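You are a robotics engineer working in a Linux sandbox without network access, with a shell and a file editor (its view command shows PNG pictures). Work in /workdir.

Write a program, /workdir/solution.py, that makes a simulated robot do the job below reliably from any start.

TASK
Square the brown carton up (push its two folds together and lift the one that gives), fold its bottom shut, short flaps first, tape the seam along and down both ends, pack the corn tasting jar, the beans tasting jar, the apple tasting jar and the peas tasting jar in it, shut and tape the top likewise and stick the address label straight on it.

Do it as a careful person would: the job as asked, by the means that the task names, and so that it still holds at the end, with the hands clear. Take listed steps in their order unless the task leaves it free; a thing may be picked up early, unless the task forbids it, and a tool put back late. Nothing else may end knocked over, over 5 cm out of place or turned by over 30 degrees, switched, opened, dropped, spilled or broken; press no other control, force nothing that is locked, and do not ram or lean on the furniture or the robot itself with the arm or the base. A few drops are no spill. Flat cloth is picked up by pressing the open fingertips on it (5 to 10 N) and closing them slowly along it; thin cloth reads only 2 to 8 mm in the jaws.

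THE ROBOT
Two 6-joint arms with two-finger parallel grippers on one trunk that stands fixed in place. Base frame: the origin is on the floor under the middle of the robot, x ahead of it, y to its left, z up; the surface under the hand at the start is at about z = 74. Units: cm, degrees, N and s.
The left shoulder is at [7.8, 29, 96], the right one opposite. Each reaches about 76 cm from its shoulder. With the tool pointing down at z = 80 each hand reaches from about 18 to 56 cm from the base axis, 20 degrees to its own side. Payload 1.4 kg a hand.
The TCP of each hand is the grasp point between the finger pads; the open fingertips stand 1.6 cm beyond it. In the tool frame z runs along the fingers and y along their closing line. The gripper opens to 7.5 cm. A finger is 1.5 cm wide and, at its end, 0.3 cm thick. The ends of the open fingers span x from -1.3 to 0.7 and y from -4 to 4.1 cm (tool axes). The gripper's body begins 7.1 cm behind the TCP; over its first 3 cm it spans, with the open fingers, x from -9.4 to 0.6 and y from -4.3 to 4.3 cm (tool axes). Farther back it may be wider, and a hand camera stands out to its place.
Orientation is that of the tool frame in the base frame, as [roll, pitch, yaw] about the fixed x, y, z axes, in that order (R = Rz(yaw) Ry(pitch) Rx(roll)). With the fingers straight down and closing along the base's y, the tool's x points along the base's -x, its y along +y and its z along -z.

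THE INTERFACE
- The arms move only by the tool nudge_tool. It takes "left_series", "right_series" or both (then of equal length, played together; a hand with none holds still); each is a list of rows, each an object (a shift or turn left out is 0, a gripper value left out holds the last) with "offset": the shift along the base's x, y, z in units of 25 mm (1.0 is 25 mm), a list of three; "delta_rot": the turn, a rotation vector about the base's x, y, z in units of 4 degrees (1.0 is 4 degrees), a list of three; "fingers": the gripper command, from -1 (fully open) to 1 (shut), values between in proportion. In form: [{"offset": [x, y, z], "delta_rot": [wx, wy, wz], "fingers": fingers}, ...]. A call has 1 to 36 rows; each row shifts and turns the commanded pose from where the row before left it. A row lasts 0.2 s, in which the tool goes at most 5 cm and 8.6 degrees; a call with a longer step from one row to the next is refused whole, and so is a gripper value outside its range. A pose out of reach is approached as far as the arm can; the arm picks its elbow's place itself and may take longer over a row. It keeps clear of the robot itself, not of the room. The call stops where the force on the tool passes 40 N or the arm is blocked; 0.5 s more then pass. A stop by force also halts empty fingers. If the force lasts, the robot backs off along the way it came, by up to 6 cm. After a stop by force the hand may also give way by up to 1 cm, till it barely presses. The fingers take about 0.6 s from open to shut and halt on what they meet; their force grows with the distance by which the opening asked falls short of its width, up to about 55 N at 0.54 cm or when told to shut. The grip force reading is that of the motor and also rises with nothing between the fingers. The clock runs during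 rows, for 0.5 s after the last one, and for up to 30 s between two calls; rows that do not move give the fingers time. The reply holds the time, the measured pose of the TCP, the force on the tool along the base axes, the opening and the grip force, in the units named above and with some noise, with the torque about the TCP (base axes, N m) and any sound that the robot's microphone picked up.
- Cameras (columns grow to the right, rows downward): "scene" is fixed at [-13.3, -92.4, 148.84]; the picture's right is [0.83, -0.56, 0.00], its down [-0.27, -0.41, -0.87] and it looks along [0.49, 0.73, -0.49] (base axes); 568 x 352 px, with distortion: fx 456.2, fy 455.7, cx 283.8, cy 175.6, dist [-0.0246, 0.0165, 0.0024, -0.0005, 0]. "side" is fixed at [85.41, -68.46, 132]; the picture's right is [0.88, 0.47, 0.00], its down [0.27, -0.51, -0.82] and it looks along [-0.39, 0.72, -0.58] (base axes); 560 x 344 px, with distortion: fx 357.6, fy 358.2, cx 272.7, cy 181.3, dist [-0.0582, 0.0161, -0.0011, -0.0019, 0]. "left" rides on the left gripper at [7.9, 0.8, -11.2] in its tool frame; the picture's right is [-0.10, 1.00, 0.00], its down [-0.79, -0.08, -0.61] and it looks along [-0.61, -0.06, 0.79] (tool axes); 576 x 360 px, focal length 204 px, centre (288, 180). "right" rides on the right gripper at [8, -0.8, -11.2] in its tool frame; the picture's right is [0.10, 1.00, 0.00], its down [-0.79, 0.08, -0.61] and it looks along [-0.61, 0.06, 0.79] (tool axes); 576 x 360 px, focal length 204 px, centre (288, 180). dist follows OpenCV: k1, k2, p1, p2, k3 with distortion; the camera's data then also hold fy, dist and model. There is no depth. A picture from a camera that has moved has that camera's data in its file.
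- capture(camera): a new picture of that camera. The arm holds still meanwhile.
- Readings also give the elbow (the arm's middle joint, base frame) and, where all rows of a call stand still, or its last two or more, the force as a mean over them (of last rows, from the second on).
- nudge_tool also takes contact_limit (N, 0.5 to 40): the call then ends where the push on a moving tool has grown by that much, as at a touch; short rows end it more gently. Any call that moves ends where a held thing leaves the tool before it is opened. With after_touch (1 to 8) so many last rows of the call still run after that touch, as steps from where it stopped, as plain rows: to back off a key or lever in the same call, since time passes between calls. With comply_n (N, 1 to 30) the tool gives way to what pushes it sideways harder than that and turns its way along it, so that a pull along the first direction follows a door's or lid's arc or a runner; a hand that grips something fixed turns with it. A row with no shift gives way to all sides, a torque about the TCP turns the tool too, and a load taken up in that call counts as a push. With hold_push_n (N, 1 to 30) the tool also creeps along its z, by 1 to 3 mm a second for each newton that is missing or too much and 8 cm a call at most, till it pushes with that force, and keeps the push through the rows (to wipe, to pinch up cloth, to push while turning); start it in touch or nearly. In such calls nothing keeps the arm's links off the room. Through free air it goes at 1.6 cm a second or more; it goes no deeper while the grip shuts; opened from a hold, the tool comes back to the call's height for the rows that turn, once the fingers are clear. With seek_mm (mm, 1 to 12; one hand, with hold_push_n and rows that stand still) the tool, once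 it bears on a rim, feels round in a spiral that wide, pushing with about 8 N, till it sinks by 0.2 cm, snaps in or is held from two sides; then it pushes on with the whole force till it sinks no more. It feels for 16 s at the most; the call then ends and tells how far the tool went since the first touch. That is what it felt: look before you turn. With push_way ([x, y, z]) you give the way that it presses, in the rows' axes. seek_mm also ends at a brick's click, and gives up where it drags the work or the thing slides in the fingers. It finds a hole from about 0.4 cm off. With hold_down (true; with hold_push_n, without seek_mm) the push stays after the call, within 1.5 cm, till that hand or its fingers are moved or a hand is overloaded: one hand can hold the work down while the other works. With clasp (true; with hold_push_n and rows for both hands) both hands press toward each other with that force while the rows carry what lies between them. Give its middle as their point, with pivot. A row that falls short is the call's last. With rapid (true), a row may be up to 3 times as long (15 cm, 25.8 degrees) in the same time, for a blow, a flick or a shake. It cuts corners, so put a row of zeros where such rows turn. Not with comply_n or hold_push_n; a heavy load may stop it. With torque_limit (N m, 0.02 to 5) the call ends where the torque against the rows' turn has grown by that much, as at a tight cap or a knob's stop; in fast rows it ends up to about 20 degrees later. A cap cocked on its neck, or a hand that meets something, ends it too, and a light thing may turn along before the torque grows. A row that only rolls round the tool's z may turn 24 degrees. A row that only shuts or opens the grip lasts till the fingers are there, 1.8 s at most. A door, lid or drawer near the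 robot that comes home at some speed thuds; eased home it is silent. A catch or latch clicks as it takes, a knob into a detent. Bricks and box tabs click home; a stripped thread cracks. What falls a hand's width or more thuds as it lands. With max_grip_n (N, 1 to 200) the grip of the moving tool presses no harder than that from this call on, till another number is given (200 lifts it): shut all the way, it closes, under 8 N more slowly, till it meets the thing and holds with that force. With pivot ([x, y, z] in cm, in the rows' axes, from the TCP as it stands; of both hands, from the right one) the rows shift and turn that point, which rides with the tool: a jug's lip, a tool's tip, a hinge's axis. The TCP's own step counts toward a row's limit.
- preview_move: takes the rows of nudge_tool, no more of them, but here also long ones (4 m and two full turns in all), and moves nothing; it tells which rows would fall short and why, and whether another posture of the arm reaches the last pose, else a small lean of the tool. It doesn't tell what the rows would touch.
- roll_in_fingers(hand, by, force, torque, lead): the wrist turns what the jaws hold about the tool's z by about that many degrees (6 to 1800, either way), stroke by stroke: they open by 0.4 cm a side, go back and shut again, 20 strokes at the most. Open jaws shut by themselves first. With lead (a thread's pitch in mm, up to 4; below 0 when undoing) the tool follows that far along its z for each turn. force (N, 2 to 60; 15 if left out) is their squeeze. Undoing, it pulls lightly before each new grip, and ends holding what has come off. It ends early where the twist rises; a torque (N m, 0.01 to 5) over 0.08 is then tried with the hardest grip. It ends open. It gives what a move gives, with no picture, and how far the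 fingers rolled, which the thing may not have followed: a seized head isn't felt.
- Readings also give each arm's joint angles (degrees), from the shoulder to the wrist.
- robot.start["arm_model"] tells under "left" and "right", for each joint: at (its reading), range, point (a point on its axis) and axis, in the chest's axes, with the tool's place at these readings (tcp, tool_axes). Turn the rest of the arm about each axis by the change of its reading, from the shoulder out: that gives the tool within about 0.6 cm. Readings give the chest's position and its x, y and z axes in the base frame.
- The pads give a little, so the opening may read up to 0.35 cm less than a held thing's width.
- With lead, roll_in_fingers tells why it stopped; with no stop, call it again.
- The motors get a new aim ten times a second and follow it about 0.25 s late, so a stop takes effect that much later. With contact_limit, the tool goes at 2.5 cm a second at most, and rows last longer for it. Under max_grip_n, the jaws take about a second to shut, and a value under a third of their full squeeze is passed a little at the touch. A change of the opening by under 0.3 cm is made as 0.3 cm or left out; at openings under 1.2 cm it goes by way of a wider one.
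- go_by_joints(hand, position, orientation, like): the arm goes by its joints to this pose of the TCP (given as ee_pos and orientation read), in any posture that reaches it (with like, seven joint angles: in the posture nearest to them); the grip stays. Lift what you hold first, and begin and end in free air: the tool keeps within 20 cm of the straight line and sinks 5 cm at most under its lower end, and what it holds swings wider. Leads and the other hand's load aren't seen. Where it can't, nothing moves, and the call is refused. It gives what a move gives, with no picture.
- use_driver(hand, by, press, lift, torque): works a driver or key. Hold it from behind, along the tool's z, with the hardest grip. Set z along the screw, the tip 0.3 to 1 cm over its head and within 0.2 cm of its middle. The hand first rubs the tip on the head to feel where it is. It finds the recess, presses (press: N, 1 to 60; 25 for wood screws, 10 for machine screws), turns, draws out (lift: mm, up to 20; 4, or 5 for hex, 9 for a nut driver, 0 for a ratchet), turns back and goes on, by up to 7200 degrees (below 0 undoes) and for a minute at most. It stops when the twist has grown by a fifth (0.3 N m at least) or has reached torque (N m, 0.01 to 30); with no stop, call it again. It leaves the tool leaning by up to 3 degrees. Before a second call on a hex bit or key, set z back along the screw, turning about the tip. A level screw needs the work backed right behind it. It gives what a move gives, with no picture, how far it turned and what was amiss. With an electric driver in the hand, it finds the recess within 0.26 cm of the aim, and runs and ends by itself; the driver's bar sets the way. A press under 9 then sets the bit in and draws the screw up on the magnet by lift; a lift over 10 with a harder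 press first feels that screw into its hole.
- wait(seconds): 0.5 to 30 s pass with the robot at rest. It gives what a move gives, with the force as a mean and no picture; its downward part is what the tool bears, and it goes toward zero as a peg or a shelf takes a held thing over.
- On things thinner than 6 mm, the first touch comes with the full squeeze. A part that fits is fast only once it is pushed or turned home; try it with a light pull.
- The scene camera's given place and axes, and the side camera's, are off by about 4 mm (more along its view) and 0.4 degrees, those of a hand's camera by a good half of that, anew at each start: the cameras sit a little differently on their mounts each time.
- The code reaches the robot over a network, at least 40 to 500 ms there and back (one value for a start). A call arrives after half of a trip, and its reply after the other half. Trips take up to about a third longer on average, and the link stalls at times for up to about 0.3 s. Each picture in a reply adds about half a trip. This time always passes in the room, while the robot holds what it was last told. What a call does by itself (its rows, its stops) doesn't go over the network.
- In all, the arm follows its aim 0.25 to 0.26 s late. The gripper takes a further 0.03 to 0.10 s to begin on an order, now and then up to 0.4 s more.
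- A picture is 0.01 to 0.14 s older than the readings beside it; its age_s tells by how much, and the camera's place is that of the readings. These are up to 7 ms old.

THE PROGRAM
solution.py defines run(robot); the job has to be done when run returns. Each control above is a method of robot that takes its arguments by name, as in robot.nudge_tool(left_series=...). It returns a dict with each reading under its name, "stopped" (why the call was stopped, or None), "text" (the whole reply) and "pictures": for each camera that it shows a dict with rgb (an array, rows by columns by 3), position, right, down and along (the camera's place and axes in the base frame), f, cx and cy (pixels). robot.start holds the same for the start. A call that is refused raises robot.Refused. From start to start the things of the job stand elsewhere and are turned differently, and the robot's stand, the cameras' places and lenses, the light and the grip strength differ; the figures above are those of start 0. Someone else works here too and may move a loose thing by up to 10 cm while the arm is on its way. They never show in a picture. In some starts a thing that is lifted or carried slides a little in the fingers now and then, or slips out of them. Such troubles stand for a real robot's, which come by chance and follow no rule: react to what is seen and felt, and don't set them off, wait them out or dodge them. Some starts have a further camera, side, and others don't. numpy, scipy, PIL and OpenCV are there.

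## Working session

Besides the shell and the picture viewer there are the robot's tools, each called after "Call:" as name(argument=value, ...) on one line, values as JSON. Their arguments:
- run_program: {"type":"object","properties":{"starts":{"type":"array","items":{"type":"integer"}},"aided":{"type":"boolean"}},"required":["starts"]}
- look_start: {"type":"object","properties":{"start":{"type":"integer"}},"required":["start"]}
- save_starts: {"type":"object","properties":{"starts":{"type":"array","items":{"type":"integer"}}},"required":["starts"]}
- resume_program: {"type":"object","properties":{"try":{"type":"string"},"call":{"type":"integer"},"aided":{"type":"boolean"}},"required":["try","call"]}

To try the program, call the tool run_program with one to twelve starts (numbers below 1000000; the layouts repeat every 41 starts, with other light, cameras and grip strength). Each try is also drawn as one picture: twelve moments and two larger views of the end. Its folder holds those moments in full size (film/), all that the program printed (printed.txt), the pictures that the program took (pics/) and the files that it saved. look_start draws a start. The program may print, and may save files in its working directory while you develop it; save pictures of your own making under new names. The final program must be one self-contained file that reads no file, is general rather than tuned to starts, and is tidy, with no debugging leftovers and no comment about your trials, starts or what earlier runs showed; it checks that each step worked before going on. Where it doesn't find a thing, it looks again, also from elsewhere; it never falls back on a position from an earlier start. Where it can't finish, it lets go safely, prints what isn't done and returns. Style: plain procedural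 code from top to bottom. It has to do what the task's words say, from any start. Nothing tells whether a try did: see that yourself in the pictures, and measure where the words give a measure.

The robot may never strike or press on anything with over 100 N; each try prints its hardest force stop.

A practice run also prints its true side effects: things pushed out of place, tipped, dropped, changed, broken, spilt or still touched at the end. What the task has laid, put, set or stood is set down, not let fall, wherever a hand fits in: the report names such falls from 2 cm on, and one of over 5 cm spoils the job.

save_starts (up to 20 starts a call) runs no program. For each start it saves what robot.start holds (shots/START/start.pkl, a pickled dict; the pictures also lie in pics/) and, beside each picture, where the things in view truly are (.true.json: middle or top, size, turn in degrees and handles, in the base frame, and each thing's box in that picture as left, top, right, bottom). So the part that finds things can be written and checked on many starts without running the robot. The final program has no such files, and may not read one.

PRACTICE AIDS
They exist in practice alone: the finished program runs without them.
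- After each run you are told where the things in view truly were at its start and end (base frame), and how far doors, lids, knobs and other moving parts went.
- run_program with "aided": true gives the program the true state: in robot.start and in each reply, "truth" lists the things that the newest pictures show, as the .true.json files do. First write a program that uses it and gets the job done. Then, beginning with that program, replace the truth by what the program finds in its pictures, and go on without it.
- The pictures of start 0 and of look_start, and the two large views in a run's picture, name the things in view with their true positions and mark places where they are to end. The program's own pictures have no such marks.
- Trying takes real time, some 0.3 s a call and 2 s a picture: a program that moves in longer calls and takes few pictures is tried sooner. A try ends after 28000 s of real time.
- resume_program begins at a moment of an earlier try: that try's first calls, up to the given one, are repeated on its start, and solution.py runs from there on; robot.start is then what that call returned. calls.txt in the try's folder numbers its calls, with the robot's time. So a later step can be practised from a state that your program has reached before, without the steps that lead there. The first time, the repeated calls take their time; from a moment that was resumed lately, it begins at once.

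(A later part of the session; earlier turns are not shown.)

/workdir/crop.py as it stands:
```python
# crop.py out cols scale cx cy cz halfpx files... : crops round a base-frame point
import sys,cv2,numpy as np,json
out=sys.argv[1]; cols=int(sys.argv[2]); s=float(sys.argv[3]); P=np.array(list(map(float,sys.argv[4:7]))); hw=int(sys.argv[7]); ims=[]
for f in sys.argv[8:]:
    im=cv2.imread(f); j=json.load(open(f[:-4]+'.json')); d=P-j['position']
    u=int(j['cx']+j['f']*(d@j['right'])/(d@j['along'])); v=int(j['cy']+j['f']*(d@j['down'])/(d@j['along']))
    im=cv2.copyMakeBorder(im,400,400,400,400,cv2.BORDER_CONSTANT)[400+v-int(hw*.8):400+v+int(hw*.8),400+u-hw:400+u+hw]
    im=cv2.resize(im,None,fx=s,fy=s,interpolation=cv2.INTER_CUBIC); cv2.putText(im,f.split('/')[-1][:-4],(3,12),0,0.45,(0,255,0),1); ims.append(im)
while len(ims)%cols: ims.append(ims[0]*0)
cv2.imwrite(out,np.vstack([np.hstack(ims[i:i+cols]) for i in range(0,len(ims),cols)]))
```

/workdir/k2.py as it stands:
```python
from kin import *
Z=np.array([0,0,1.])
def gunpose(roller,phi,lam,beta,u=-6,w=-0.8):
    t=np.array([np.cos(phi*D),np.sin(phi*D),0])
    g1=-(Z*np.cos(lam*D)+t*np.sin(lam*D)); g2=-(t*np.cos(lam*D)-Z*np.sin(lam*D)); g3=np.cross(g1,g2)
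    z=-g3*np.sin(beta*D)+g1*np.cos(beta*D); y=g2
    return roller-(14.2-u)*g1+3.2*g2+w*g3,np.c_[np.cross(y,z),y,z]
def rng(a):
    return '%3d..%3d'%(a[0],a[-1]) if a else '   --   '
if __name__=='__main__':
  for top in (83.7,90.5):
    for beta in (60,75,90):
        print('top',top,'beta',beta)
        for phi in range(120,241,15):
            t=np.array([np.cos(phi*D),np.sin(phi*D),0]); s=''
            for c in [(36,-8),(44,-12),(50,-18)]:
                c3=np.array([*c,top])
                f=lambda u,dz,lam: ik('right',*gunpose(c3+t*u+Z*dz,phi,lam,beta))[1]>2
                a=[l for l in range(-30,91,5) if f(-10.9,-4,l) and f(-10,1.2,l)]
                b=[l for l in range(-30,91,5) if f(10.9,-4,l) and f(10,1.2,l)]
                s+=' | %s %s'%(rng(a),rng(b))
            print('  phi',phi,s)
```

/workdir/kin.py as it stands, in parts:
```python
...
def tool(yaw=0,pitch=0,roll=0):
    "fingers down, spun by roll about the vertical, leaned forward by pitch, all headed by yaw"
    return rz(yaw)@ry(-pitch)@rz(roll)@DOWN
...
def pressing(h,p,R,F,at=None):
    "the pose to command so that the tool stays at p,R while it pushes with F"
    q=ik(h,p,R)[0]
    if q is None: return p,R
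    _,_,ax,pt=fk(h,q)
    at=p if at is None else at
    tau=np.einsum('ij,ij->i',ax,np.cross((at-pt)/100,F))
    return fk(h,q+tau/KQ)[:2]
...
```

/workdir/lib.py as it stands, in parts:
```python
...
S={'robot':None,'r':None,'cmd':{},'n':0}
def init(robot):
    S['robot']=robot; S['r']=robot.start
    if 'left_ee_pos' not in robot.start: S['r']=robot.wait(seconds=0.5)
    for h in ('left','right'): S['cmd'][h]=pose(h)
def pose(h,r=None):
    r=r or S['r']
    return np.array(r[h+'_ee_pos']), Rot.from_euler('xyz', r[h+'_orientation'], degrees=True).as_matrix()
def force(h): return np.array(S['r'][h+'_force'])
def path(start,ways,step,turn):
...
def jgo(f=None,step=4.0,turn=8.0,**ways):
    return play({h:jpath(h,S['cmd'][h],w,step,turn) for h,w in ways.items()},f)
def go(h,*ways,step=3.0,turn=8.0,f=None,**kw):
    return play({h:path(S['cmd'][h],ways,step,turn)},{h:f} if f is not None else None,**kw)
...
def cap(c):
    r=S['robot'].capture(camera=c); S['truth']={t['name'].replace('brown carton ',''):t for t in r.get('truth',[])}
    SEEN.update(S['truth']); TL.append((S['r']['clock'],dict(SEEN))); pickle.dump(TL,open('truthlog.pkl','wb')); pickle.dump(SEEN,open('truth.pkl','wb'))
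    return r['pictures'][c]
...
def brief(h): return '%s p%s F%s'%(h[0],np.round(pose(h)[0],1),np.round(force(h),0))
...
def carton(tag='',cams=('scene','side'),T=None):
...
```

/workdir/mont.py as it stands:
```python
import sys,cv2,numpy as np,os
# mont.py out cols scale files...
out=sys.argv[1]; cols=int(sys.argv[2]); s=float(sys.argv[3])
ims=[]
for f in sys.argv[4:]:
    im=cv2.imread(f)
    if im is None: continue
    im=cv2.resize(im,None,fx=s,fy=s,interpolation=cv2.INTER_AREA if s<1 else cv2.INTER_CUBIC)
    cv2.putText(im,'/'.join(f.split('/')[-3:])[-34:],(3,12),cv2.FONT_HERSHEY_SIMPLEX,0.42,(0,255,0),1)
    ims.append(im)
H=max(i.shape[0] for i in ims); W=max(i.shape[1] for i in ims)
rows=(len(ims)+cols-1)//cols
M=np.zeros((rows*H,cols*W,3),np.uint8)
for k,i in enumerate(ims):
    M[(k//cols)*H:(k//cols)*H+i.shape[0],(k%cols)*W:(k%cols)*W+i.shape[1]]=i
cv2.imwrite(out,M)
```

View /workdir/tmp/a.png

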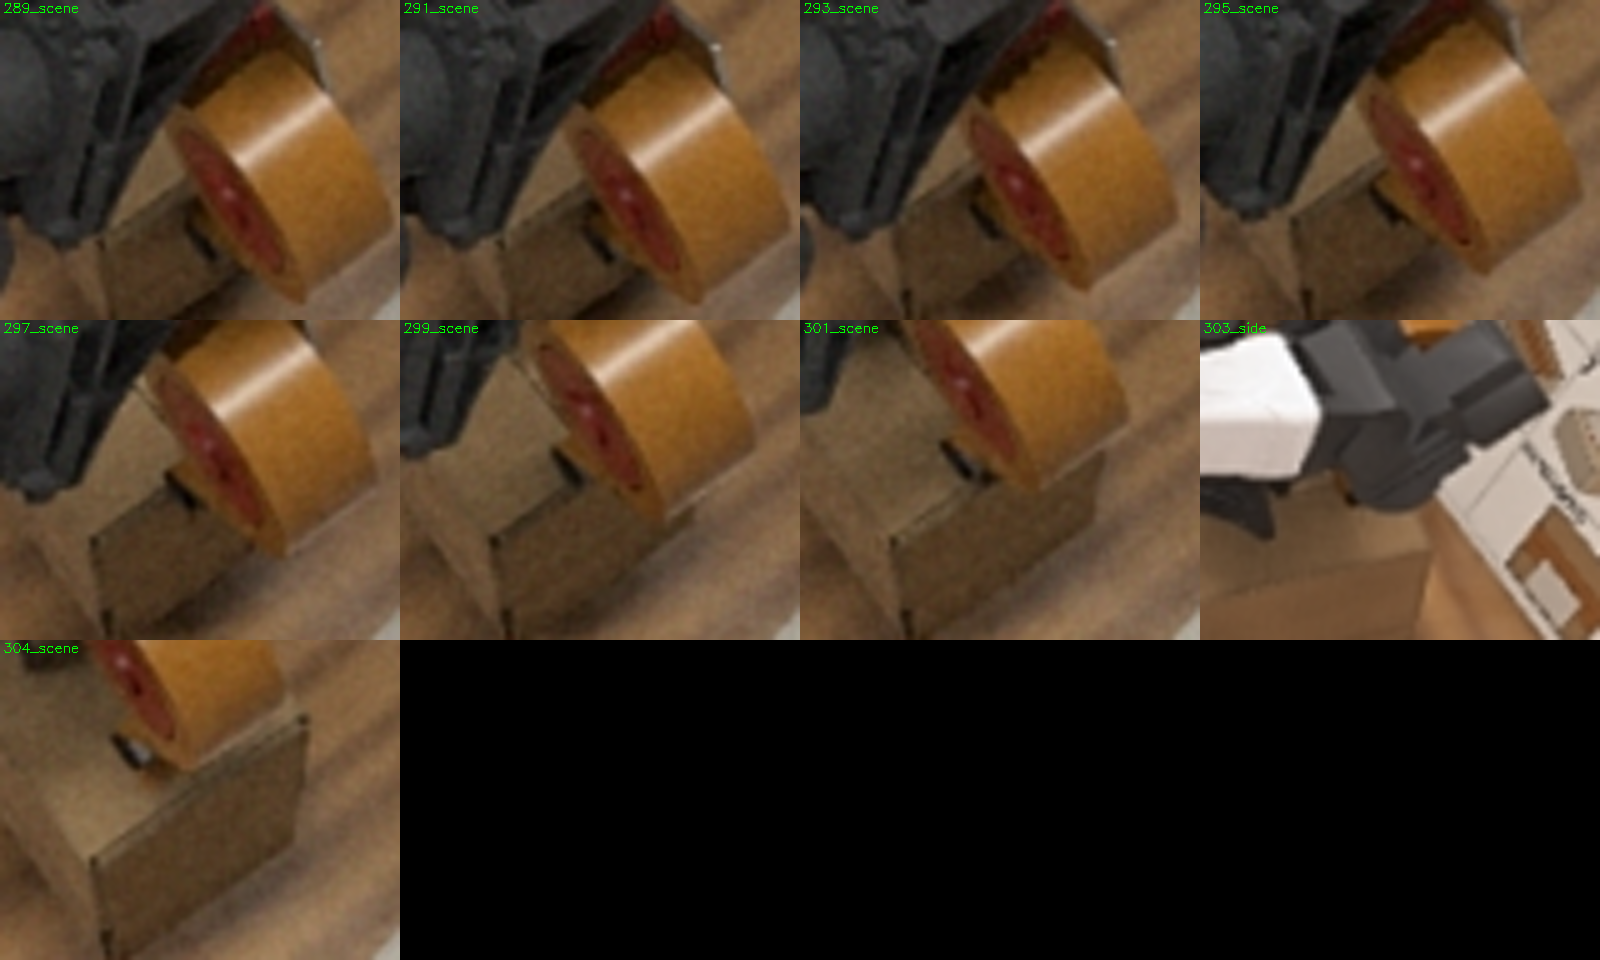

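```bash
cd /workdir && cat > solution.py <<'E'
import sys; sys.path.insert(0,'/workdir')
from lib import *
from k2 import gunpose
def run(robot):
    init(robot)
    def G(x,z,lam,F=(0,0,0)):
        r=np.array([x,-11.3,z]); p,R=gunpose(r,180,lam,60)
        return pressing('right',*pressing('right',p,R,np.array([0,0,4.3]),at=r+[-4,0,11]),np.array(F,float),at=r)
    def look(tag,cams=('scene',)):
        for c in cams: cap(c)
        g=S['truth'].get('red tape gun'); w=S['truth'].get('left wall') or S['truth'].get('back wall')
        print(tag,g and g['centre'],w and w['centre'],brief('right'),S['r']['right_wrist_torque'][1],force('left'),[n for n in S['truth'] if ('tape' in n or 'seam' in n) and 'gun' not in n])
    S['cmd']['right']=G(53,91.3,25,(-3,0,-9))
    p,R=pose('left'); S['cmd']['left']=(p+[0.7,0,-2.5],R)
    go('left',(p+[0,0,3],R),([44,6,98],tool(-60,45)),step=2); look('free')
    go('right',G(48,91.3,32,(-3,0,-10)),step=0.4,turn=2); look('top')
    go('right',G(43,91.3,40,(-3,0,-10)),step=0.4,turn=2); look('top',('left','scene'))
    go('right',G(38,91.3,45,(-3,0,-10)),step=0.4,turn=2); look('top',('left','side','scene')); O,a,b,c=carton('end')
    R=tool(-50,45); p=np.array([O[0]+3,O[1],91.6])
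    go('left',(p+[0,0,4],R),step=2); go('left',(p,R),step=0.6); go('left',pressing('left',p,R,np.array([0,0,-17.])),step=0.4,turn=1); look('held'); carton('held')
E
python dry.py 044 260
```

```text
dry: ok
```

Call:
resume_program(try="044_start13", call=256, aided=true)

```text
start 13: the program ran to its end; ended at 366 s after 19 calls; force stops 0; side effects: gift front bottom is still touched; gift gun is still touched; picture: runs/045_start13/film.png
truly, at the start (base frame, cm): brown carton middle [32.4, 1.0, 74.2], turned -92.0 degrees; corn tasting jar middle [22.3, 36.4, 77.9], turned -96.0 degrees; brown carton inside top [28.4, 1.1, 81.1], turned -92.0 degrees; beans tasting jar middle [21.3, 27.4, 77.9], turned -96.0 degrees; apple tasting jar middle [30.9, 35.4, 77.9], turned -96.0 degrees; peas tasting jar middle [29.9, 26.5, 77.9], turned -96.0 degrees; address label middle [45.7, 21.6, 81.5], turned -101.0 degrees; brown carton left bottom flap middle [24.9, 4.0, 74.8], turned to 0.0 degrees (shut 90.0, open 0.0); brown carton left wall middle [32.5, 3.7, 74.8], turned to 2.0 degrees (shut 90.0, open 0.0); brown carton front bottom flap middle [24.4, 1.3, 74.2], turned to 0.0 degrees (shut 90.0, open 0.0); brown carton left top flap middle [40.1, 3.4, 74.8], turned to 0.0 degrees (shut 90.0, open 0.0); brown carton back bottom flap middle [23.9, -12.2, 75.0], turned to 0.0 degrees (shut 90.0, open 0.0); brown carton back wall middle [31.9, -12.5, 75.0], turned to 178.0 degrees (shut 90.0, open 0.0); brown carton front top flap middle [40.4, 0.7, 74.2], turned to 0.0 degrees (shut 90.0, open 0.0); tasting jar board middle [26.1, 31.4, 74.4], turned -96.0 degrees; brown carton back top flap middle [39.9, -12.8, 75.0], turned to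 0.0 degrees (shut 90.0, open 0.0)
truly, at the end (base frame, cm): brown carton middle [46.1, -5.2, 85.4], turned -179.0 degrees; corn tasting jar middle [22.3, 36.4, 77.9], turned -96.0 degrees; brown carton inside top [46.2, -12.1, 89.3], turned -179.0 degrees; beans tasting jar middle [21.3, 27.4, 77.9], turned -96.0 degrees; apple tasting jar middle [30.9, 35.4, 77.9], turned -96.0 degrees; peas tasting jar middle [29.9, 26.5, 77.9], turned -96.0 degrees; address label middle [45.7, 21.6, 81.5], turned -101.0 degrees; brown carton front bottom flap middle [46.1, -8.6, 89.8], turned to 91.5 degrees (shut 90.0, open 0.0); brown carton back bottom flap middle [46.0, -15.6, 89.9], turned to 90.5 degrees (shut 90.0, open 0.0); brown carton left bottom flap middle [52.5, -12.0, 88.4], turned to 109.8 degrees (shut 90.0, open 0.0); brown carton right bottom flap middle [39.8, -12.3, 88.7], turned to 103.8 degrees (shut 90.0, open 0.0); red tape gun middle [31.2, -11.0, 105.0], turned 4.0 degrees; brown carton back wall middle [46.1, -19.1, 85.3], turned to 90.9 degrees (shut 90.0, open 0.0); brown carton left wall middle [55.8, -12.0, 85.3], turned to 89.1 degrees (shut 90.0, open 0.0); brown carton right wall middle [36.4, -12.3, 85.3], turned to 89.1 degrees (shut 90.0, open 0.0); brown carton front top flap middle [46.1, -4.8, 77.4], turned to -7.0 degrees (shut 90.0, open 0.0)
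truly, parts that move: brown carton left bottom flap turns from 90 (shut) to 0 (open) degrees: 0 at the start, 0 to 109.8 on the way, 109.8 at the end; brown carton left wall turns from 90 (shut) to 0 (open) degrees: 2 at the start, 2 to 89.1 on the way, 89.1 at the end; brown carton front bottom flap turns from 90 (shut) to 0 (open) degrees: 0 at the start, 0 to 91.5 on the way, 91.5 at the end; brown carton left top flap turns from 90 (shut) to 0 (open) degrees: 0 at the start, 0 to 0 on the way, 0 at the end; brown carton back bottom flap turns from 90 (shut) to 0 (open) degrees: 0 at the start, 0 to 90.5 on the way, 90.5 at the end; brown carton back wall turns from 90 (shut) to 0 (open) degrees: 178 at the start, 90.9 to 178 on the way, 90.9 at the end; brown carton front top flap turns from 90 (shut) to 0 (open) degrees: 0 at the start, -7 to 0.8 on the way, -7 at the end; brown carton back top flap turns from 90 (shut) to 0 (open) degrees: 0 at the start, 0 to 3.6 on the way, 1.5 at the end
free [51.2, -11.2, 106.3] [55.8, -11.1, 85.4] r p[ 47.3 -10.3 111.5] F[ 3. -0.  3.] -0.28 [-1.4  0.7 -1.7] []
  NOTE 347.6 ['heard: rip, rip, rip']
top [44.1, -10.9, 106.2] [55.8, -11.1, 85.4] r p[ 39.6 -10.2 110.8] F[3. 0. 4.] -0.45 [ 0.1  0.4 -1. ] []
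  NOTE 352.4 ['heard: rip, rip, rip']
top [37.1, -11.0, 105.6] [55.8, -11.1, 85.4] r p[ 32.  -10.2 109.5] F[ 2. -1.  4.] -0.61 [-1.  -0.4 -0.4] []
  NOTE 356.7 ['heard: rip, rip, rip']
top [31.2, -10.9, 105.1] [55.5, -11.1, 85.8] r p[ 25.6 -10.2 108.6] F[ 2. -0.  4.] -0.72 [-0.4 -0.4 -0.2] []
end O [ 45.8 -11.2  85.6] a [-1.   -0.01 -0.02] c [ 0.02  0.   -1.  ] sh 89 B: l94 r93 f90 b90 T: f1
held [31.2, -11.0, 105.0] [55.8, -12.0, 85.3] r p[ 25.7 -10.2 108.4] F[ 0. -2.  4.] -0.62 [-1.9  3.1 24. ] []
held O [ 46.1 -12.1  85.3] a [-1.   -0.02 -0.  ] c [-0.  0. -1.] sh 89 B: l110 r104 f92 b90 T: f-7
```

```bash
cd /workdir && P=runs/045_start13/pics; ls $P/*.png | tail -13 | xargs -n1 basename | tr '\n' ' '; F=($(ls $P/*.png | tail -13)); python crop.py tmp/a.png 4 2.2 46 -11 89 90 ${F[@]:1:12}; cat runs/045_start13/calls.txt | tail -20 | tr '\n' ';'
```

```text
306_scene.png 308_scene.png 310_left.png 311_scene.png 313_left.png 314_side.png 315_scene.png 316_scene.png 317_side.png 321_scene.png 322_scene.png 323_side.png 256 339.9 s nudge_tool;257 343.1 s nudge_tool;258 343.2 s capture;259 347.6 s nudge_tool;260 347.7 s capture;261 352.4 s nudge_tool;262 352.5 s capture;263 352.6 s capture;264 356.7 s nudge_tool;265 356.9 s capture;266 357.0 s capture;267 357.2 s capture;268 357.4 s capture;269 357.5 s capture;270 360.0 s nudge_tool;271 361.9 s nudge_tool;272 365.4 s nudge_tool;273 365.5 s capture;274 365.6 s capture;275 365.7 s capture;
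```

View /workdir/tmp/a.png

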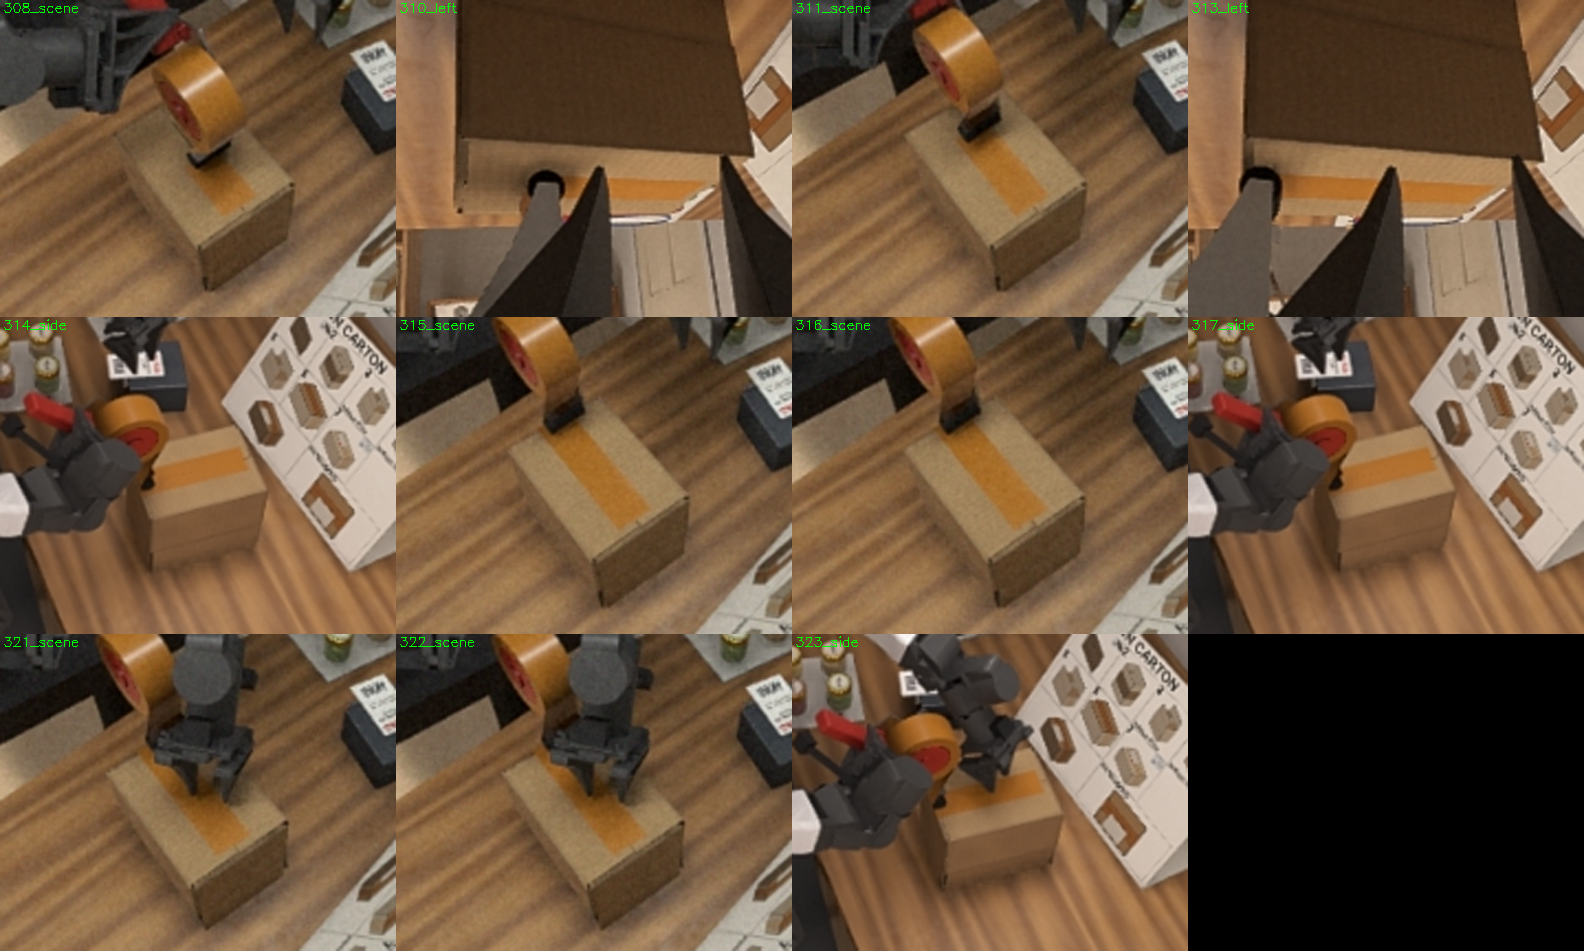

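```bash
cd /workdir && cat > solution.py <<'E'
import sys; sys.path.insert(0,'/workdir')
from lib import *
from k2 import gunpose
def run(robot):
    init(robot)
    def G(x,z,lam,F=(0,0,0)):
        r=np.array([x,-12.2,z]); p,R=gunpose(r,180,lam,60)
        return pressing('right',*pressing('right',p,R,np.array([0,0,4.3]),at=r+[-4,0,11]),np.array(F,float),at=r)
    def look(tag,cams=('side',)):
        for c in cams: cap(c)
        g=S['truth'].get('red tape gun'); w=S['truth'].get('right wall') or S['truth'].get('back wall')
        print(tag,g and g['centre'],w and w['centre'],brief('right'),S['r']['right_wrist_torque'][1],force('left'))
    r=np.array([38,-11.3,91.3]); p,R=gunpose(r,180,45,60)
    S['cmd']['right']=pressing('right',*pressing('right',p,R,np.array([0,0,4.3]),at=r+[-4,0,11]),np.array([-3,0,-10.]),at=r)
    go('right',G(37,91.3,45,(-2,0,-6)),step=0.4,turn=2); look('edge')
    go('right',G(35.7,91,45,(0,0,-4)),step=0.3,turn=2); look('edge')
    go('right',G(35,90,45,(2,0,-3)),step=0.3,turn=2); look('edge')
    go('right',G(35,88.5,45,(5,0,-2)),step=0.3,turn=2); look('down')
    go('right',G(35,85,45,(5,0,-2)),step=0.3,turn=2); look('down')
    for lam in (37,29,21,13):
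        go('right',G(35,85,lam,(4,0,-2)),step=0.3,turn=2); look('tilt%d'%lam)
    go('right',G(33.5,84,13,(0,0,-2)),step=0.3,turn=2); look('pull')
    go('right',G(31.5,83,13,(0,0,-2)),step=0.3,turn=2); look('pull')
E
python dry.py 045 272
```

```text
dry: ok
```

Call:
resume_program(try="045_start13", call=272, aided=true)

```text
start 13: the program ran to its end; ended at 390 s after 22 calls; force stops 0; side effects: gift front bottom is still touched; gift gun is still touched; picture: runs/046_start13/film.png
truly, at the start (base frame, cm): brown carton middle [32.4, 1.0, 74.2], turned -92.0 degrees; corn tasting jar middle [22.3, 36.4, 77.9], turned -96.0 degrees; brown carton inside top [28.4, 1.1, 81.1], turned -92.0 degrees; beans tasting jar middle [21.3, 27.4, 77.9], turned -96.0 degrees; apple tasting jar middle [30.9, 35.4, 77.9], turned -96.0 degrees; peas tasting jar middle [29.9, 26.5, 77.9], turned -96.0 degrees; address label middle [45.7, 21.6, 81.5], turned -101.0 degrees; brown carton left bottom flap middle [24.9, 4.0, 74.8], turned to 0.0 degrees (shut 90.0, open 0.0); brown carton left wall middle [32.5, 3.7, 74.8], turned to 2.0 degrees (shut 90.0, open 0.0); brown carton front bottom flap middle [24.4, 1.3, 74.2], turned to 0.0 degrees (shut 90.0, open 0.0); brown carton left top flap middle [40.1, 3.4, 74.8], turned to 0.0 degrees (shut 90.0, open 0.0); brown carton back bottom flap middle [23.9, -12.2, 75.0], turned to 0.0 degrees (shut 90.0, open 0.0); brown carton back wall middle [31.9, -12.5, 75.0], turned to 178.0 degrees (shut 90.0, open 0.0); brown carton front top flap middle [40.4, 0.7, 74.2], turned to 0.0 degrees (shut 90.0, open 0.0); tasting jar board middle [26.1, 31.4, 74.4], turned -96.0 degrees; brown carton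 back top flap middle [39.9, -12.8, 75.0], turned to 0.0 degrees (shut 90.0, open 0.0)
truly, at the end (base frame, cm): brown carton middle [46.8, -5.1, 85.4], turned -179.0 degrees; corn tasting jar middle [22.3, 36.4, 77.9], turned -96.0 degrees; brown carton inside top [46.9, -12.0, 89.3], turned -179.0 degrees; beans tasting jar middle [21.3, 27.4, 77.9], turned -96.0 degrees; apple tasting jar middle [30.9, 35.4, 77.9], turned -96.0 degrees; peas tasting jar middle [29.9, 26.5, 77.9], turned -96.0 degrees; address label middle [45.7, 21.6, 81.5], turned -101.0 degrees; brown carton front bottom flap middle [46.8, -8.5, 89.8], turned to 91.8 degrees (shut 90.0, open 0.0); brown carton back bottom flap middle [46.8, -15.5, 89.9], turned to 90.5 degrees (shut 90.0, open 0.0); brown carton left bottom flap middle [53.4, -11.9, 88.1], turned to 114.3 degrees (shut 90.0, open 0.0); brown carton right bottom flap middle [40.4, -12.2, 88.6], turned to 106.5 degrees (shut 90.0, open 0.0); red tape gun middle [33.0, -12.6, 98.3], turned -12.0 degrees; brown carton back wall middle [46.8, -18.9, 85.4], turned to 90.9 degrees (shut 90.0, open 0.0); brown carton left wall middle [56.5, -11.9, 85.4], turned to 89.1 degrees (shut 90.0, open 0.0); brown carton right wall middle [37.1, -12.2, 85.4], turned to 89.1 degrees (shut 90.0, open 0.0); brown carton front top flap middle [46.8, -4.7, 77.4], turned to -5.4 degrees (shut 90.0, open 0.0)
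truly, parts that move: brown carton left bottom flap turns from 90 (shut) to 0 (open) degrees: 0 at the start, 0 to 114.3 on the way, 114.3 at the end; brown carton left wall turns from 90 (shut) to 0 (open) degrees: 2 at the start, 2 to 89.1 on the way, 89.1 at the end; brown carton front bottom flap turns from 90 (shut) to 0 (open) degrees: 0 at the start, 0 to 91.8 on the way, 91.8 at the end; brown carton left top flap turns from 90 (shut) to 0 (open) degrees: 0 at the start, 0 to 0 on the way, 0 at the end; brown carton back bottom flap turns from 90 (shut) to 0 (open) degrees: 0 at the start, 0 to 90.5 on the way, 90.5 at the end; brown carton back wall turns from 90 (shut) to 0 (open) degrees: 178 at the start, 90.9 to 178 on the way, 90.9 at the end; brown carton front top flap turns from 90 (shut) to 0 (open) degrees: 0 at the start, -7.9 to 0.8 on the way, -5.4 at the end; brown carton back top flap turns from 90 (shut) to 0 (open) degrees: 0 at the start, 0 to 1.5 on the way, 1.5 at the end
edge [29.6, -12.1, 103.3] [36.4, -12.4, 85.3] r p[ 24.7 -11.2 107.4] F[ 1.  0. -3.] 0.29 [-2.1  2.7 22.2]
edge [29.1, -12.2, 103.9] [36.4, -12.4, 85.3] r p[ 23.9 -11.2 107.6] F[-1.  2. -6.] 0.26 [-1.9  2.9 22.4]
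edge [28.9, -12.2, 103.6] [36.4, -12.4, 85.3] r p[ 23.4 -11.2 107. ] F[ 1. -0. -4.] 0.34 [-3.3  2.1 23.1]
down [28.7, -12.1, 102.4] [36.4, -12.4, 85.3] r p[ 23.3 -11.3 105.8] F[-2.  0. -3.] 0.73 [-2.1  2.8 21.9]
down [28.7, -12.1, 98.9] [36.4, -12.4, 85.3] r p[ 23.3 -11.3 102.3] F[-2.  0. -3.] 0.79 [-3.1  2.7 22.6]
  NOTE 377.0 ['heard: snap']
tilt37 [30.5, -12.0, 99.7] [36.4, -12.4, 85.3] r p[ 25.6 -11.2 103.8] F[-6.  0. -4.] 0.79 [-1.3  2.2 21.6]
tilt29 [32.4, -12.0, 100.1] [36.4, -12.4, 85.3] r p[ 28.1 -11.2 104.9] F[-5.  2. -6.] 0.71 [-2.9  2.5 22.9]
tilt21 [33.8, -11.8, 100.8] [36.6, -12.2, 85.4] r p[ 30.3 -11.2 106. ] F[-13.  -5.  -0.] 0.67 [-1.2  5.2 22.7]
tilt13 [34.9, -11.6, 101.8] [37.0, -11.9, 85.4] r p[ 32.3 -11.  107.4] F[-17.  -7.   4.] 0.69 [ 2.4  7.2 23.1]
pull [34.5, -12.0, 99.9] [37.1, -12.2, 85.4] r p[ 31.7 -11.  105.6] F[-2. -0. -3.] 0.09 [-0.7  2.9 20.8]
pull [33.0, -12.6, 98.3] [37.1, -12.2, 85.4] r p[ 30.1 -11.2 104. ] F[ 3. -1. -3.] 0.16 [-1.6  2.9 21.1]
```

```bash
cd /workdir && P=runs/046_start13/pics; F=($(ls $P/*.png | tail -11)); python crop.py tmp/a.png 4 4.4 37 -11 89 45 ${F[@]}; cat runs/046_start13/calls.txt | tail -22 | tr '\n' ';'
```

```text
273 366.8 s nudge_tool;274 366.9 s capture;275 368.3 s nudge_tool;276 368.4 s capture;277 369.7 s nudge_tool;278 369.8 s capture;279 371.3 s nudge_tool;280 371.4 s capture;281 374.4 s nudge_tool;282 374.5 s capture;283 377.0 s nudge_tool;284 377.1 s capture;285 379.7 s nudge_tool;286 379.8 s capture;287 382.5 s nudge_tool;288 382.6 s capture;289 385.2 s nudge_tool;290 385.3 s capture;291 387.8 s nudge_tool;292 387.9 s capture;293 390.1 s nudge_tool;294 390.2 s capture;
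```

View /workdir/tmp/a.png

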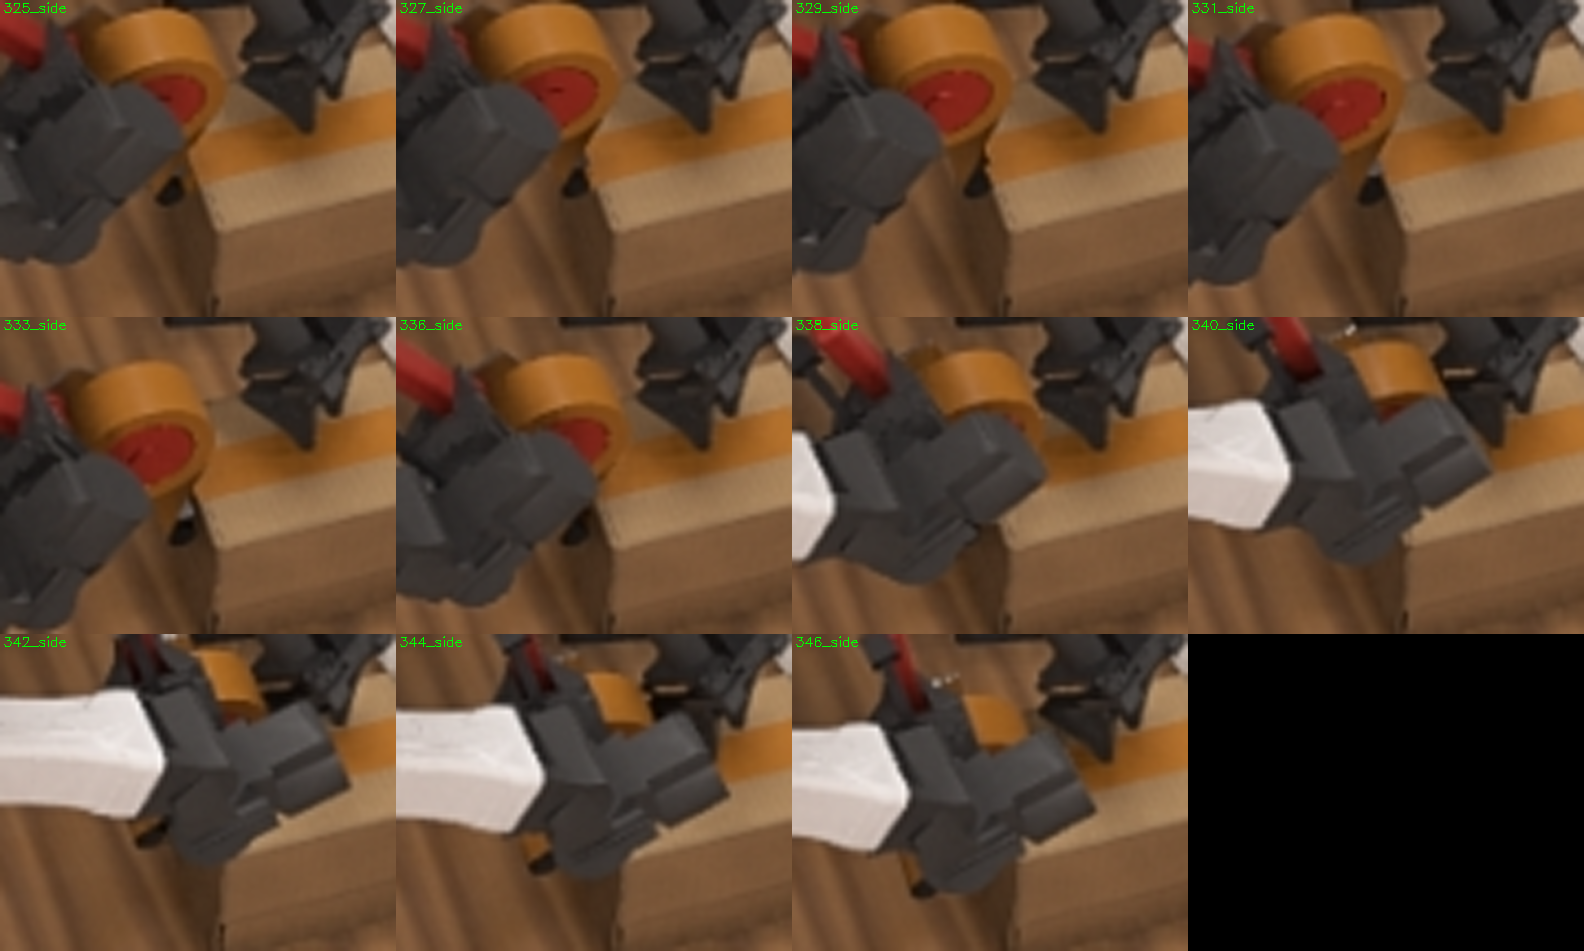

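```bash
cd /workdir && cat > solution.py <<'E'
import sys; sys.path.insert(0,'/workdir')
from lib import *
from k2 import gunpose
def run(robot):
    init(robot)
    go('right',gunpose(np.array([31,-12.2,86]),180,30,60),gunpose(np.array([33,-30,92]),180,30,60),step=1.5,turn=3)
    p,R=pose('left'); S['cmd']['left']=(p+[0.7,0,-3.5],R)
    go('left',(p+[0,0,4],R),([36,2,98],tool(-45,45)),step=2)
    cap('side'); cap('scene'); carton('end')
    jgo(left=[([29,-3,91],tool(-40,35))]); cap('left')
E
python dry.py 046 294
```

```text
dry: (6, "RuntimeError('reach right row 18/19 [ 25.67 -29.2  111.09] q [-42.22   2.99 105.14 114.37  35.96   7.77]')")
```

Call:
resume_program(try="046_start13", call=283, aided=true)

```text
start 13: the program crashed; ended at 377 s after 0 calls; force stops 0; side effects: gift front bottom is still touched; gift gun is still touched; picture: runs/047_start13/film.png
truly, at the start (base frame, cm): brown carton middle [32.4, 1.0, 74.2], turned -92.0 degrees; corn tasting jar middle [22.3, 36.4, 77.9], turned -96.0 degrees; brown carton inside top [28.4, 1.1, 81.1], turned -92.0 degrees; beans tasting jar middle [21.3, 27.4, 77.9], turned -96.0 degrees; apple tasting jar middle [30.9, 35.4, 77.9], turned -96.0 degrees; peas tasting jar middle [29.9, 26.5, 77.9], turned -96.0 degrees; address label middle [45.7, 21.6, 81.5], turned -101.0 degrees; brown carton left bottom flap middle [24.9, 4.0, 74.8], turned to 0.0 degrees (shut 90.0, open 0.0); brown carton left wall middle [32.5, 3.7, 74.8], turned to 2.0 degrees (shut 90.0, open 0.0); brown carton front bottom flap middle [24.4, 1.3, 74.2], turned to 0.0 degrees (shut 90.0, open 0.0); brown carton left top flap middle [40.1, 3.4, 74.8], turned to 0.0 degrees (shut 90.0, open 0.0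); brown carton back bottom flap middle [23.9, -12.2, 75.0], turned to 0.0 degrees (shut 90.0, open 0.0); brown carton back wall middle [31.9, -12.5, 75.0], turned to 178.0 degrees (shut 90.0, open 0.0); brown carton front top flap middle [40.4, 0.7, 74.2], turned to 0.0 degrees (shut 90.0, open 0.0); tasting jar board middle [26.1, 31.4, 74.4], turned -96.0 degrees; brown carton back top flap middle [39.9, -12.8, 75.0], turned to 0.0 degrees (shut 90.0, open 0.0)
truly, at the end (base frame, cm): brown carton middle [46.1, -5.3, 85.4], turned -179.0 degrees; corn tasting jar middle [22.3, 36.4, 77.9], turned -96.0 degrees; brown carton inside top [46.2, -12.2, 89.3], turned -179.0 degrees; beans tasting jar middle [21.3, 27.4, 77.9], turned -96.0 degrees; apple tasting jar middle [30.9, 35.4, 77.9], turned -96.0 degrees; peas tasting jar middle [29.9, 26.5, 77.9], turned -96.0 degrees; address label middle [45.7, 21.6, 81.5], turned -101.0 degrees; brown carton front bottom flap middle [46.2, -8.8, 89.8], turned to 91.6 degrees (shut 90.0, open 0.0); brown carton back bottom flap middle [46.1, -15.7, 89.9], turned to 90.5 degrees (shut 90.0, open 0.0); brown carton left bottom flap middle [52.6, -12.1, 88.3], turned to 110.0 degrees (shut 90.0, open 0.0); brown carton right bottom flap middle [39.8, -12.4, 88.7], turned to 103.9 degrees (shut 90.0, open 0.0); red tape gun middle [30.5, -12.0, 99.7], turned 2.0 degrees; brown carton back wall middle [46.1, -19.2, 85.3], turned to 90.9 degrees (shut 90.0, open 0.0); brown carton left wall middle [55.8, -12.1, 85.3], turned to 89.1 degrees (shut 90.0, open 0.0); brown carton right wall middle [36.4, -12.4, 85.3], turned to 89.1 degrees (shut 90.0, open 0.0); brown carton front top flap middle [46.1, -4.8, 77.4], turned to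 -7.8 degrees (shut 90.0, open 0.0)
truly, parts that move: brown carton left bottom flap turns from 90 (shut) to 0 (open) degrees: 0 at the start, 0 to 110 on the way, 110 at the end; brown carton left wall turns from 90 (shut) to 0 (open) degrees: 2 at the start, 2 to 89.1 on the way, 89.1 at the end; brown carton front bottom flap turns from 90 (shut) to 0 (open) degrees: 0 at the start, 0 to 91.6 on the way, 91.6 at the end; brown carton left top flap turns from 90 (shut) to 0 (open) degrees: 0 at the start, 0 to 0 on the way, 0 at the end; brown carton back bottom flap turns from 90 (shut) to 0 (open) degrees: 0 at the start, 0 to 90.5 on the way, 90.5 at the end; brown carton back wall turns from 90 (shut) to 0 (open) degrees: 178 at the start, 90.9 to 178 on the way, 90.9 at the end; brown carton front top flap turns from 90 (shut) to 0 (open) degrees: 0 at the start, -7.8 to 0 on the way, -7.8 at the end; brown carton back top flap turns from 90 (shut) to 0 (open) degrees: 0 at the start, 0 to 0 on the way, 0 at the end
Traceback (most recent call last):
  File "solution.py", line 6, in run
    go('right',gunpose(np.array([31,-12.2,86]),180,30,60),gunpose(np.array([33,-30,92]),180,30,60),step=1.5,turn=3)
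    ~~^^^^^^^^^^^^^^^^^^^^^^^^^^^^^^^^^^^^^^^^^^^^^^^^^^^^^^^^^^^^^^^^^^^^^^^^^^^^^^^^^^^^^^^^^^^^^^^^^^^^^^^^^^^^^
  File "/workdir/lib.py", line 65, in go
    return play({h:path(S['cmd'][h],ways,step,turn)},{h:f} if f is not None else None,**kw)
  File "/workdir/lib.py", line 30, in play
    k=int(np.argmin(m)); raise RuntimeError('reach %s row %d/%d %s q %s'%(h,k,len(v),v[k][0],ik(h,*v[k])[0]))
                         ^^^^^^^^^^^^^^^^^^^^^^^^^^^^^^^^^^^^^^^^^^^^^^^^^^^^^^^^^^^^^^^^^^^^^^^^^^^^^^^^^^^^
RuntimeError: reach right row 15/16 [ 25.67 -29.2  111.09] q [-42.22   2.99 105.14 114.37  35.96   7.77]
```

```bash
cd /workdir && sed -i "s/gunpose(np.array(\[33,-30,92\]),180,30,60)/gunpose(np.array([33,-26,84]),165,20,60)/" solution.py && python dry.py 046 283
```

```text
dry: ok
```

Call:
resume_program(try="046_start13", call=283, aided=true)

```text
start 13: the program ran to its end; ended at 385 s after 8 calls; force stops 0; side effects: gift gun is still touched; picture: runs/048_start13/film.png
truly, at the start (base frame, cm): brown carton middle [32.4, 1.0, 74.2], turned -92.0 degrees; corn tasting jar middle [22.3, 36.4, 77.9], turned -96.0 degrees; brown carton inside top [28.4, 1.1, 81.1], turned -92.0 degrees; beans tasting jar middle [21.3, 27.4, 77.9], turned -96.0 degrees; apple tasting jar middle [30.9, 35.4, 77.9], turned -96.0 degrees; peas tasting jar middle [29.9, 26.5, 77.9], turned -96.0 degrees; address label middle [45.7, 21.6, 81.5], turned -101.0 degrees; brown carton left bottom flap middle [24.9, 4.0, 74.8], turned to 0.0 degrees (shut 90.0, open 0.0); brown carton left wall middle [32.5, 3.7, 74.8], turned to 2.0 degrees (shut 90.0, open 0.0); brown carton front bottom flap middle [24.4, 1.3, 74.2], turned to 0.0 degrees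 (shut 90.0, open 0.0); brown carton left top flap middle [40.1, 3.4, 74.8], turned to 0.0 degrees (shut 90.0, open 0.0); brown carton back bottom flap middle [23.9, -12.2, 75.0], turned to 0.0 degrees (shut 90.0, open 0.0); brown carton back wall middle [31.9, -12.5, 75.0], turned to 178.0 degrees (shut 90.0, open 0.0); brown carton front top flap middle [40.4, 0.7, 74.2], turned to 0.0 degrees (shut 90.0, open 0.0); tasting jar board middle [26.1, 31.4, 74.4], turned -96.0 degrees; brown carton back top flap middle [39.9, -12.8, 75.0], turned to 0.0 degrees (shut 90.0, open 0.0)
truly, at the end (base frame, cm): brown carton middle [44.2, -2.6, 85.4], turned -180.0 degrees; corn tasting jar middle [22.3, 36.4, 77.9], turned -96.0 degrees; brown carton inside top [44.3, -9.6, 89.4], turned -180.0 degrees; beans tasting jar middle [21.3, 27.4, 77.9], turned -96.0 degrees; apple tasting jar middle [30.9, 35.4, 77.9], turned -96.0 degrees; peas tasting jar middle [29.9, 26.5, 77.9], turned -96.0 degrees; address label middle [45.7, 21.6, 81.5], turned -101.0 degrees; red tape gun middle [33.8, -26.4, 99.6], turned -18.0 degrees; brown carton right wall middle [34.5, -9.7, 85.4], turned to 89.1 degrees (shut 90.0, open 0.0); brown carton right bottom flap middle [37.9, -9.7, 88.9], turned to 101.1 degrees (shut 90.0, open 0.0); brown carton right top flap middle [34.5, -9.6, 77.8], turned to -0.0 degrees (shut 90.0, open 0.0); brown carton front bottom flap middle [44.2, -6.1, 89.9], turned to 91.3 degrees (shut 90.0, open 0.0); brown carton back bottom flap middle [44.1, -13.1, 89.9], turned to 90.5 degrees (shut 90.0, open 0.0); brown carton front top flap middle [44.2, -2.7, 77.4], turned to 1.3 degrees (shut 90.0, open 0.0); brown carton back wall middle [44.1, -16.5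, 85.4], turned to 90.9 degrees (shut 90.0, open 0.0); brown carton left bottom flap middle [50.5, -9.5, 88.6], turned to 105.7 degrees (shut 90.0, open 0.0)
truly, parts that move: brown carton left bottom flap turns from 90 (shut) to 0 (open) degrees: 0 at the start, 0 to 110 on the way, 105.7 at the end; brown carton left wall turns from 90 (shut) to 0 (open) degrees: 2 at the start, 2 to 89.1 on the way, 89.1 at the end; brown carton front bottom flap turns from 90 (shut) to 0 (open) degrees: 0 at the start, 0 to 91.6 on the way, 91.3 at the end; brown carton left top flap turns from 90 (shut) to 0 (open) degrees: 0 at the start, 0 to 0 on the way, 0 at the end; brown carton back bottom flap turns from 90 (shut) to 0 (open) degrees: 0 at the start, 0 to 90.5 on the way, 90.5 at the end; brown carton back wall turns from 90 (shut) to 0 (open) degrees: 178 at the start, 90.9 to 178 on the way, 90.9 at the end; brown carton front top flap turns from 90 (shut) to 0 (open) degrees: 0 at the start, -7.9 to 1.3 on the way, 1.3 at the end; brown carton back top flap turns from 90 (shut) to 0 (open) degrees: 0 at the start, 0 to 0.2 on the way, 0.2 at the end
end O [44.2 -9.6 85.4] a [-1.   -0.01  0.  ] c [-0. -0. -1.] sh 89 B: l106 r101 f91 b90 T: f1
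```

```bash
cd /workdir && P=runs/048_start13/pics; F=($(ls $P/*.png | tail -5)); python mont.py tmp/a.png 2 1.4 ${F[0]} ${F[1]} ${F[4]}
```

```text
(no output)
```

View /workdir/tmp/a.png

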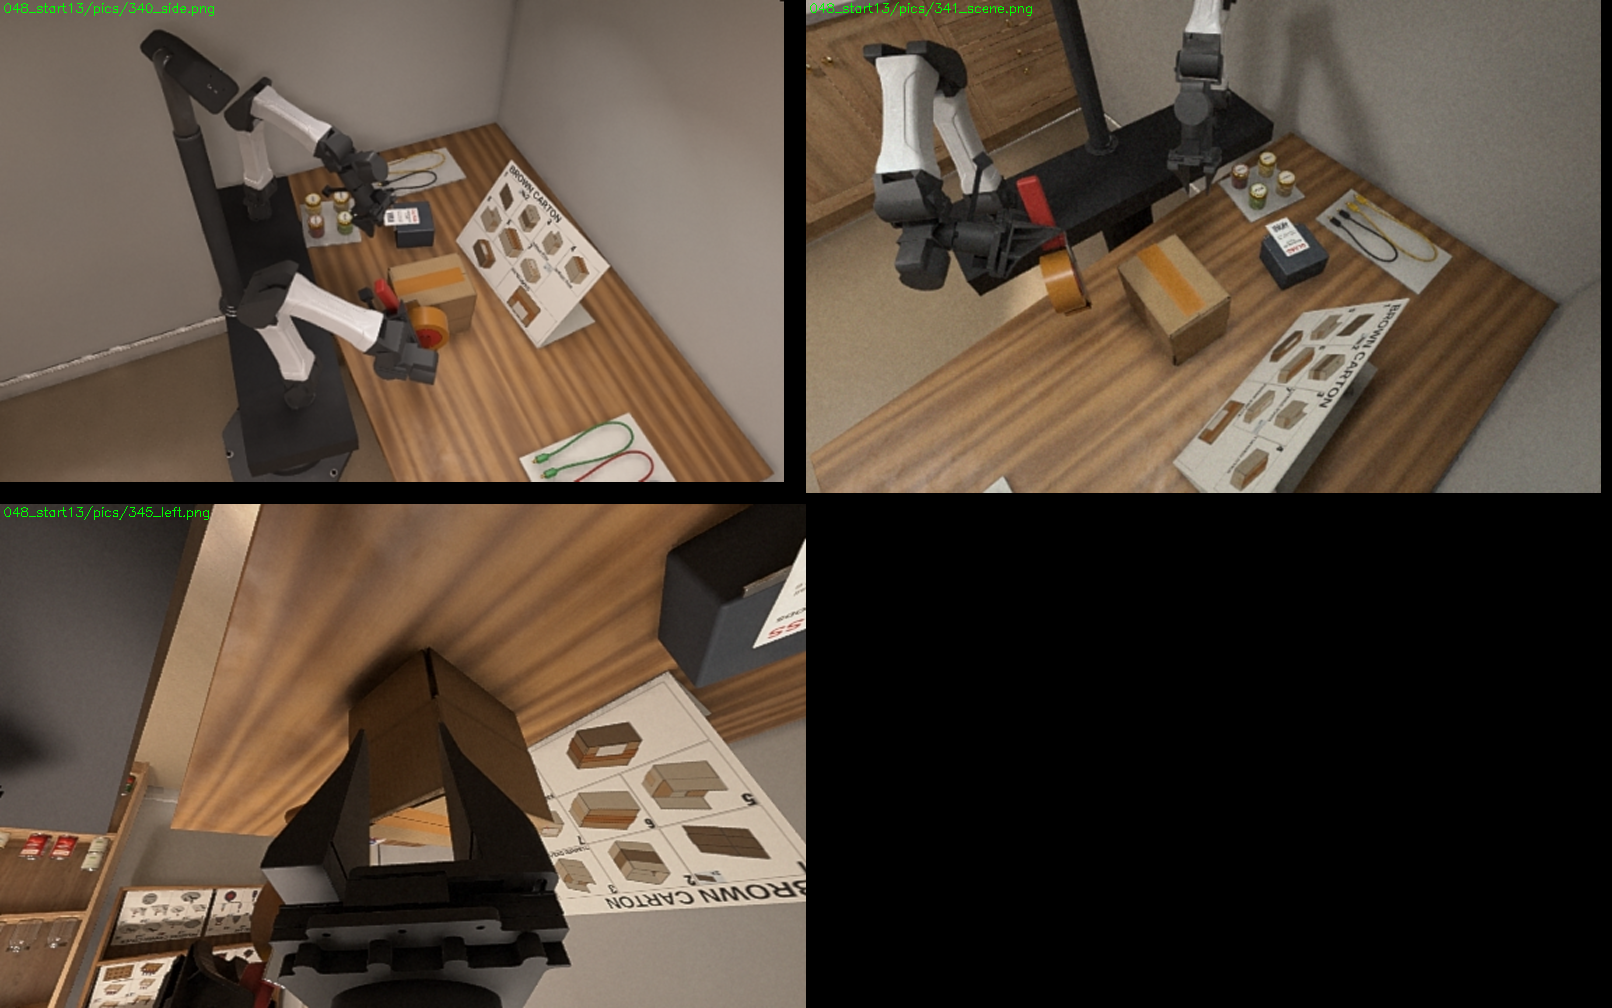

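```bash
cd /workdir && python - <<'E'
import cv2,numpy as np
a=cv2.imread('runs/048_start13/pics/345_left.png')[95:270,215:415]
a=cv2.resize(cv2.convertScaleAbs(a,alpha=2.5),None,fx=3.5,fy=3.5,interpolation=cv2.INTER_CUBIC)
b=cv2.imread('runs/048_start13/pics/340_side.png')[170:257,260:360]
b=cv2.resize(cv2.convertScaleAbs(b,alpha=1.6),(700,a.shape[0]),interpolation=cv2.INTER_CUBIC)
cv2.imwrite('tmp/a.png',np.hstack([a,b]))
E
```

```text
(no output)
```

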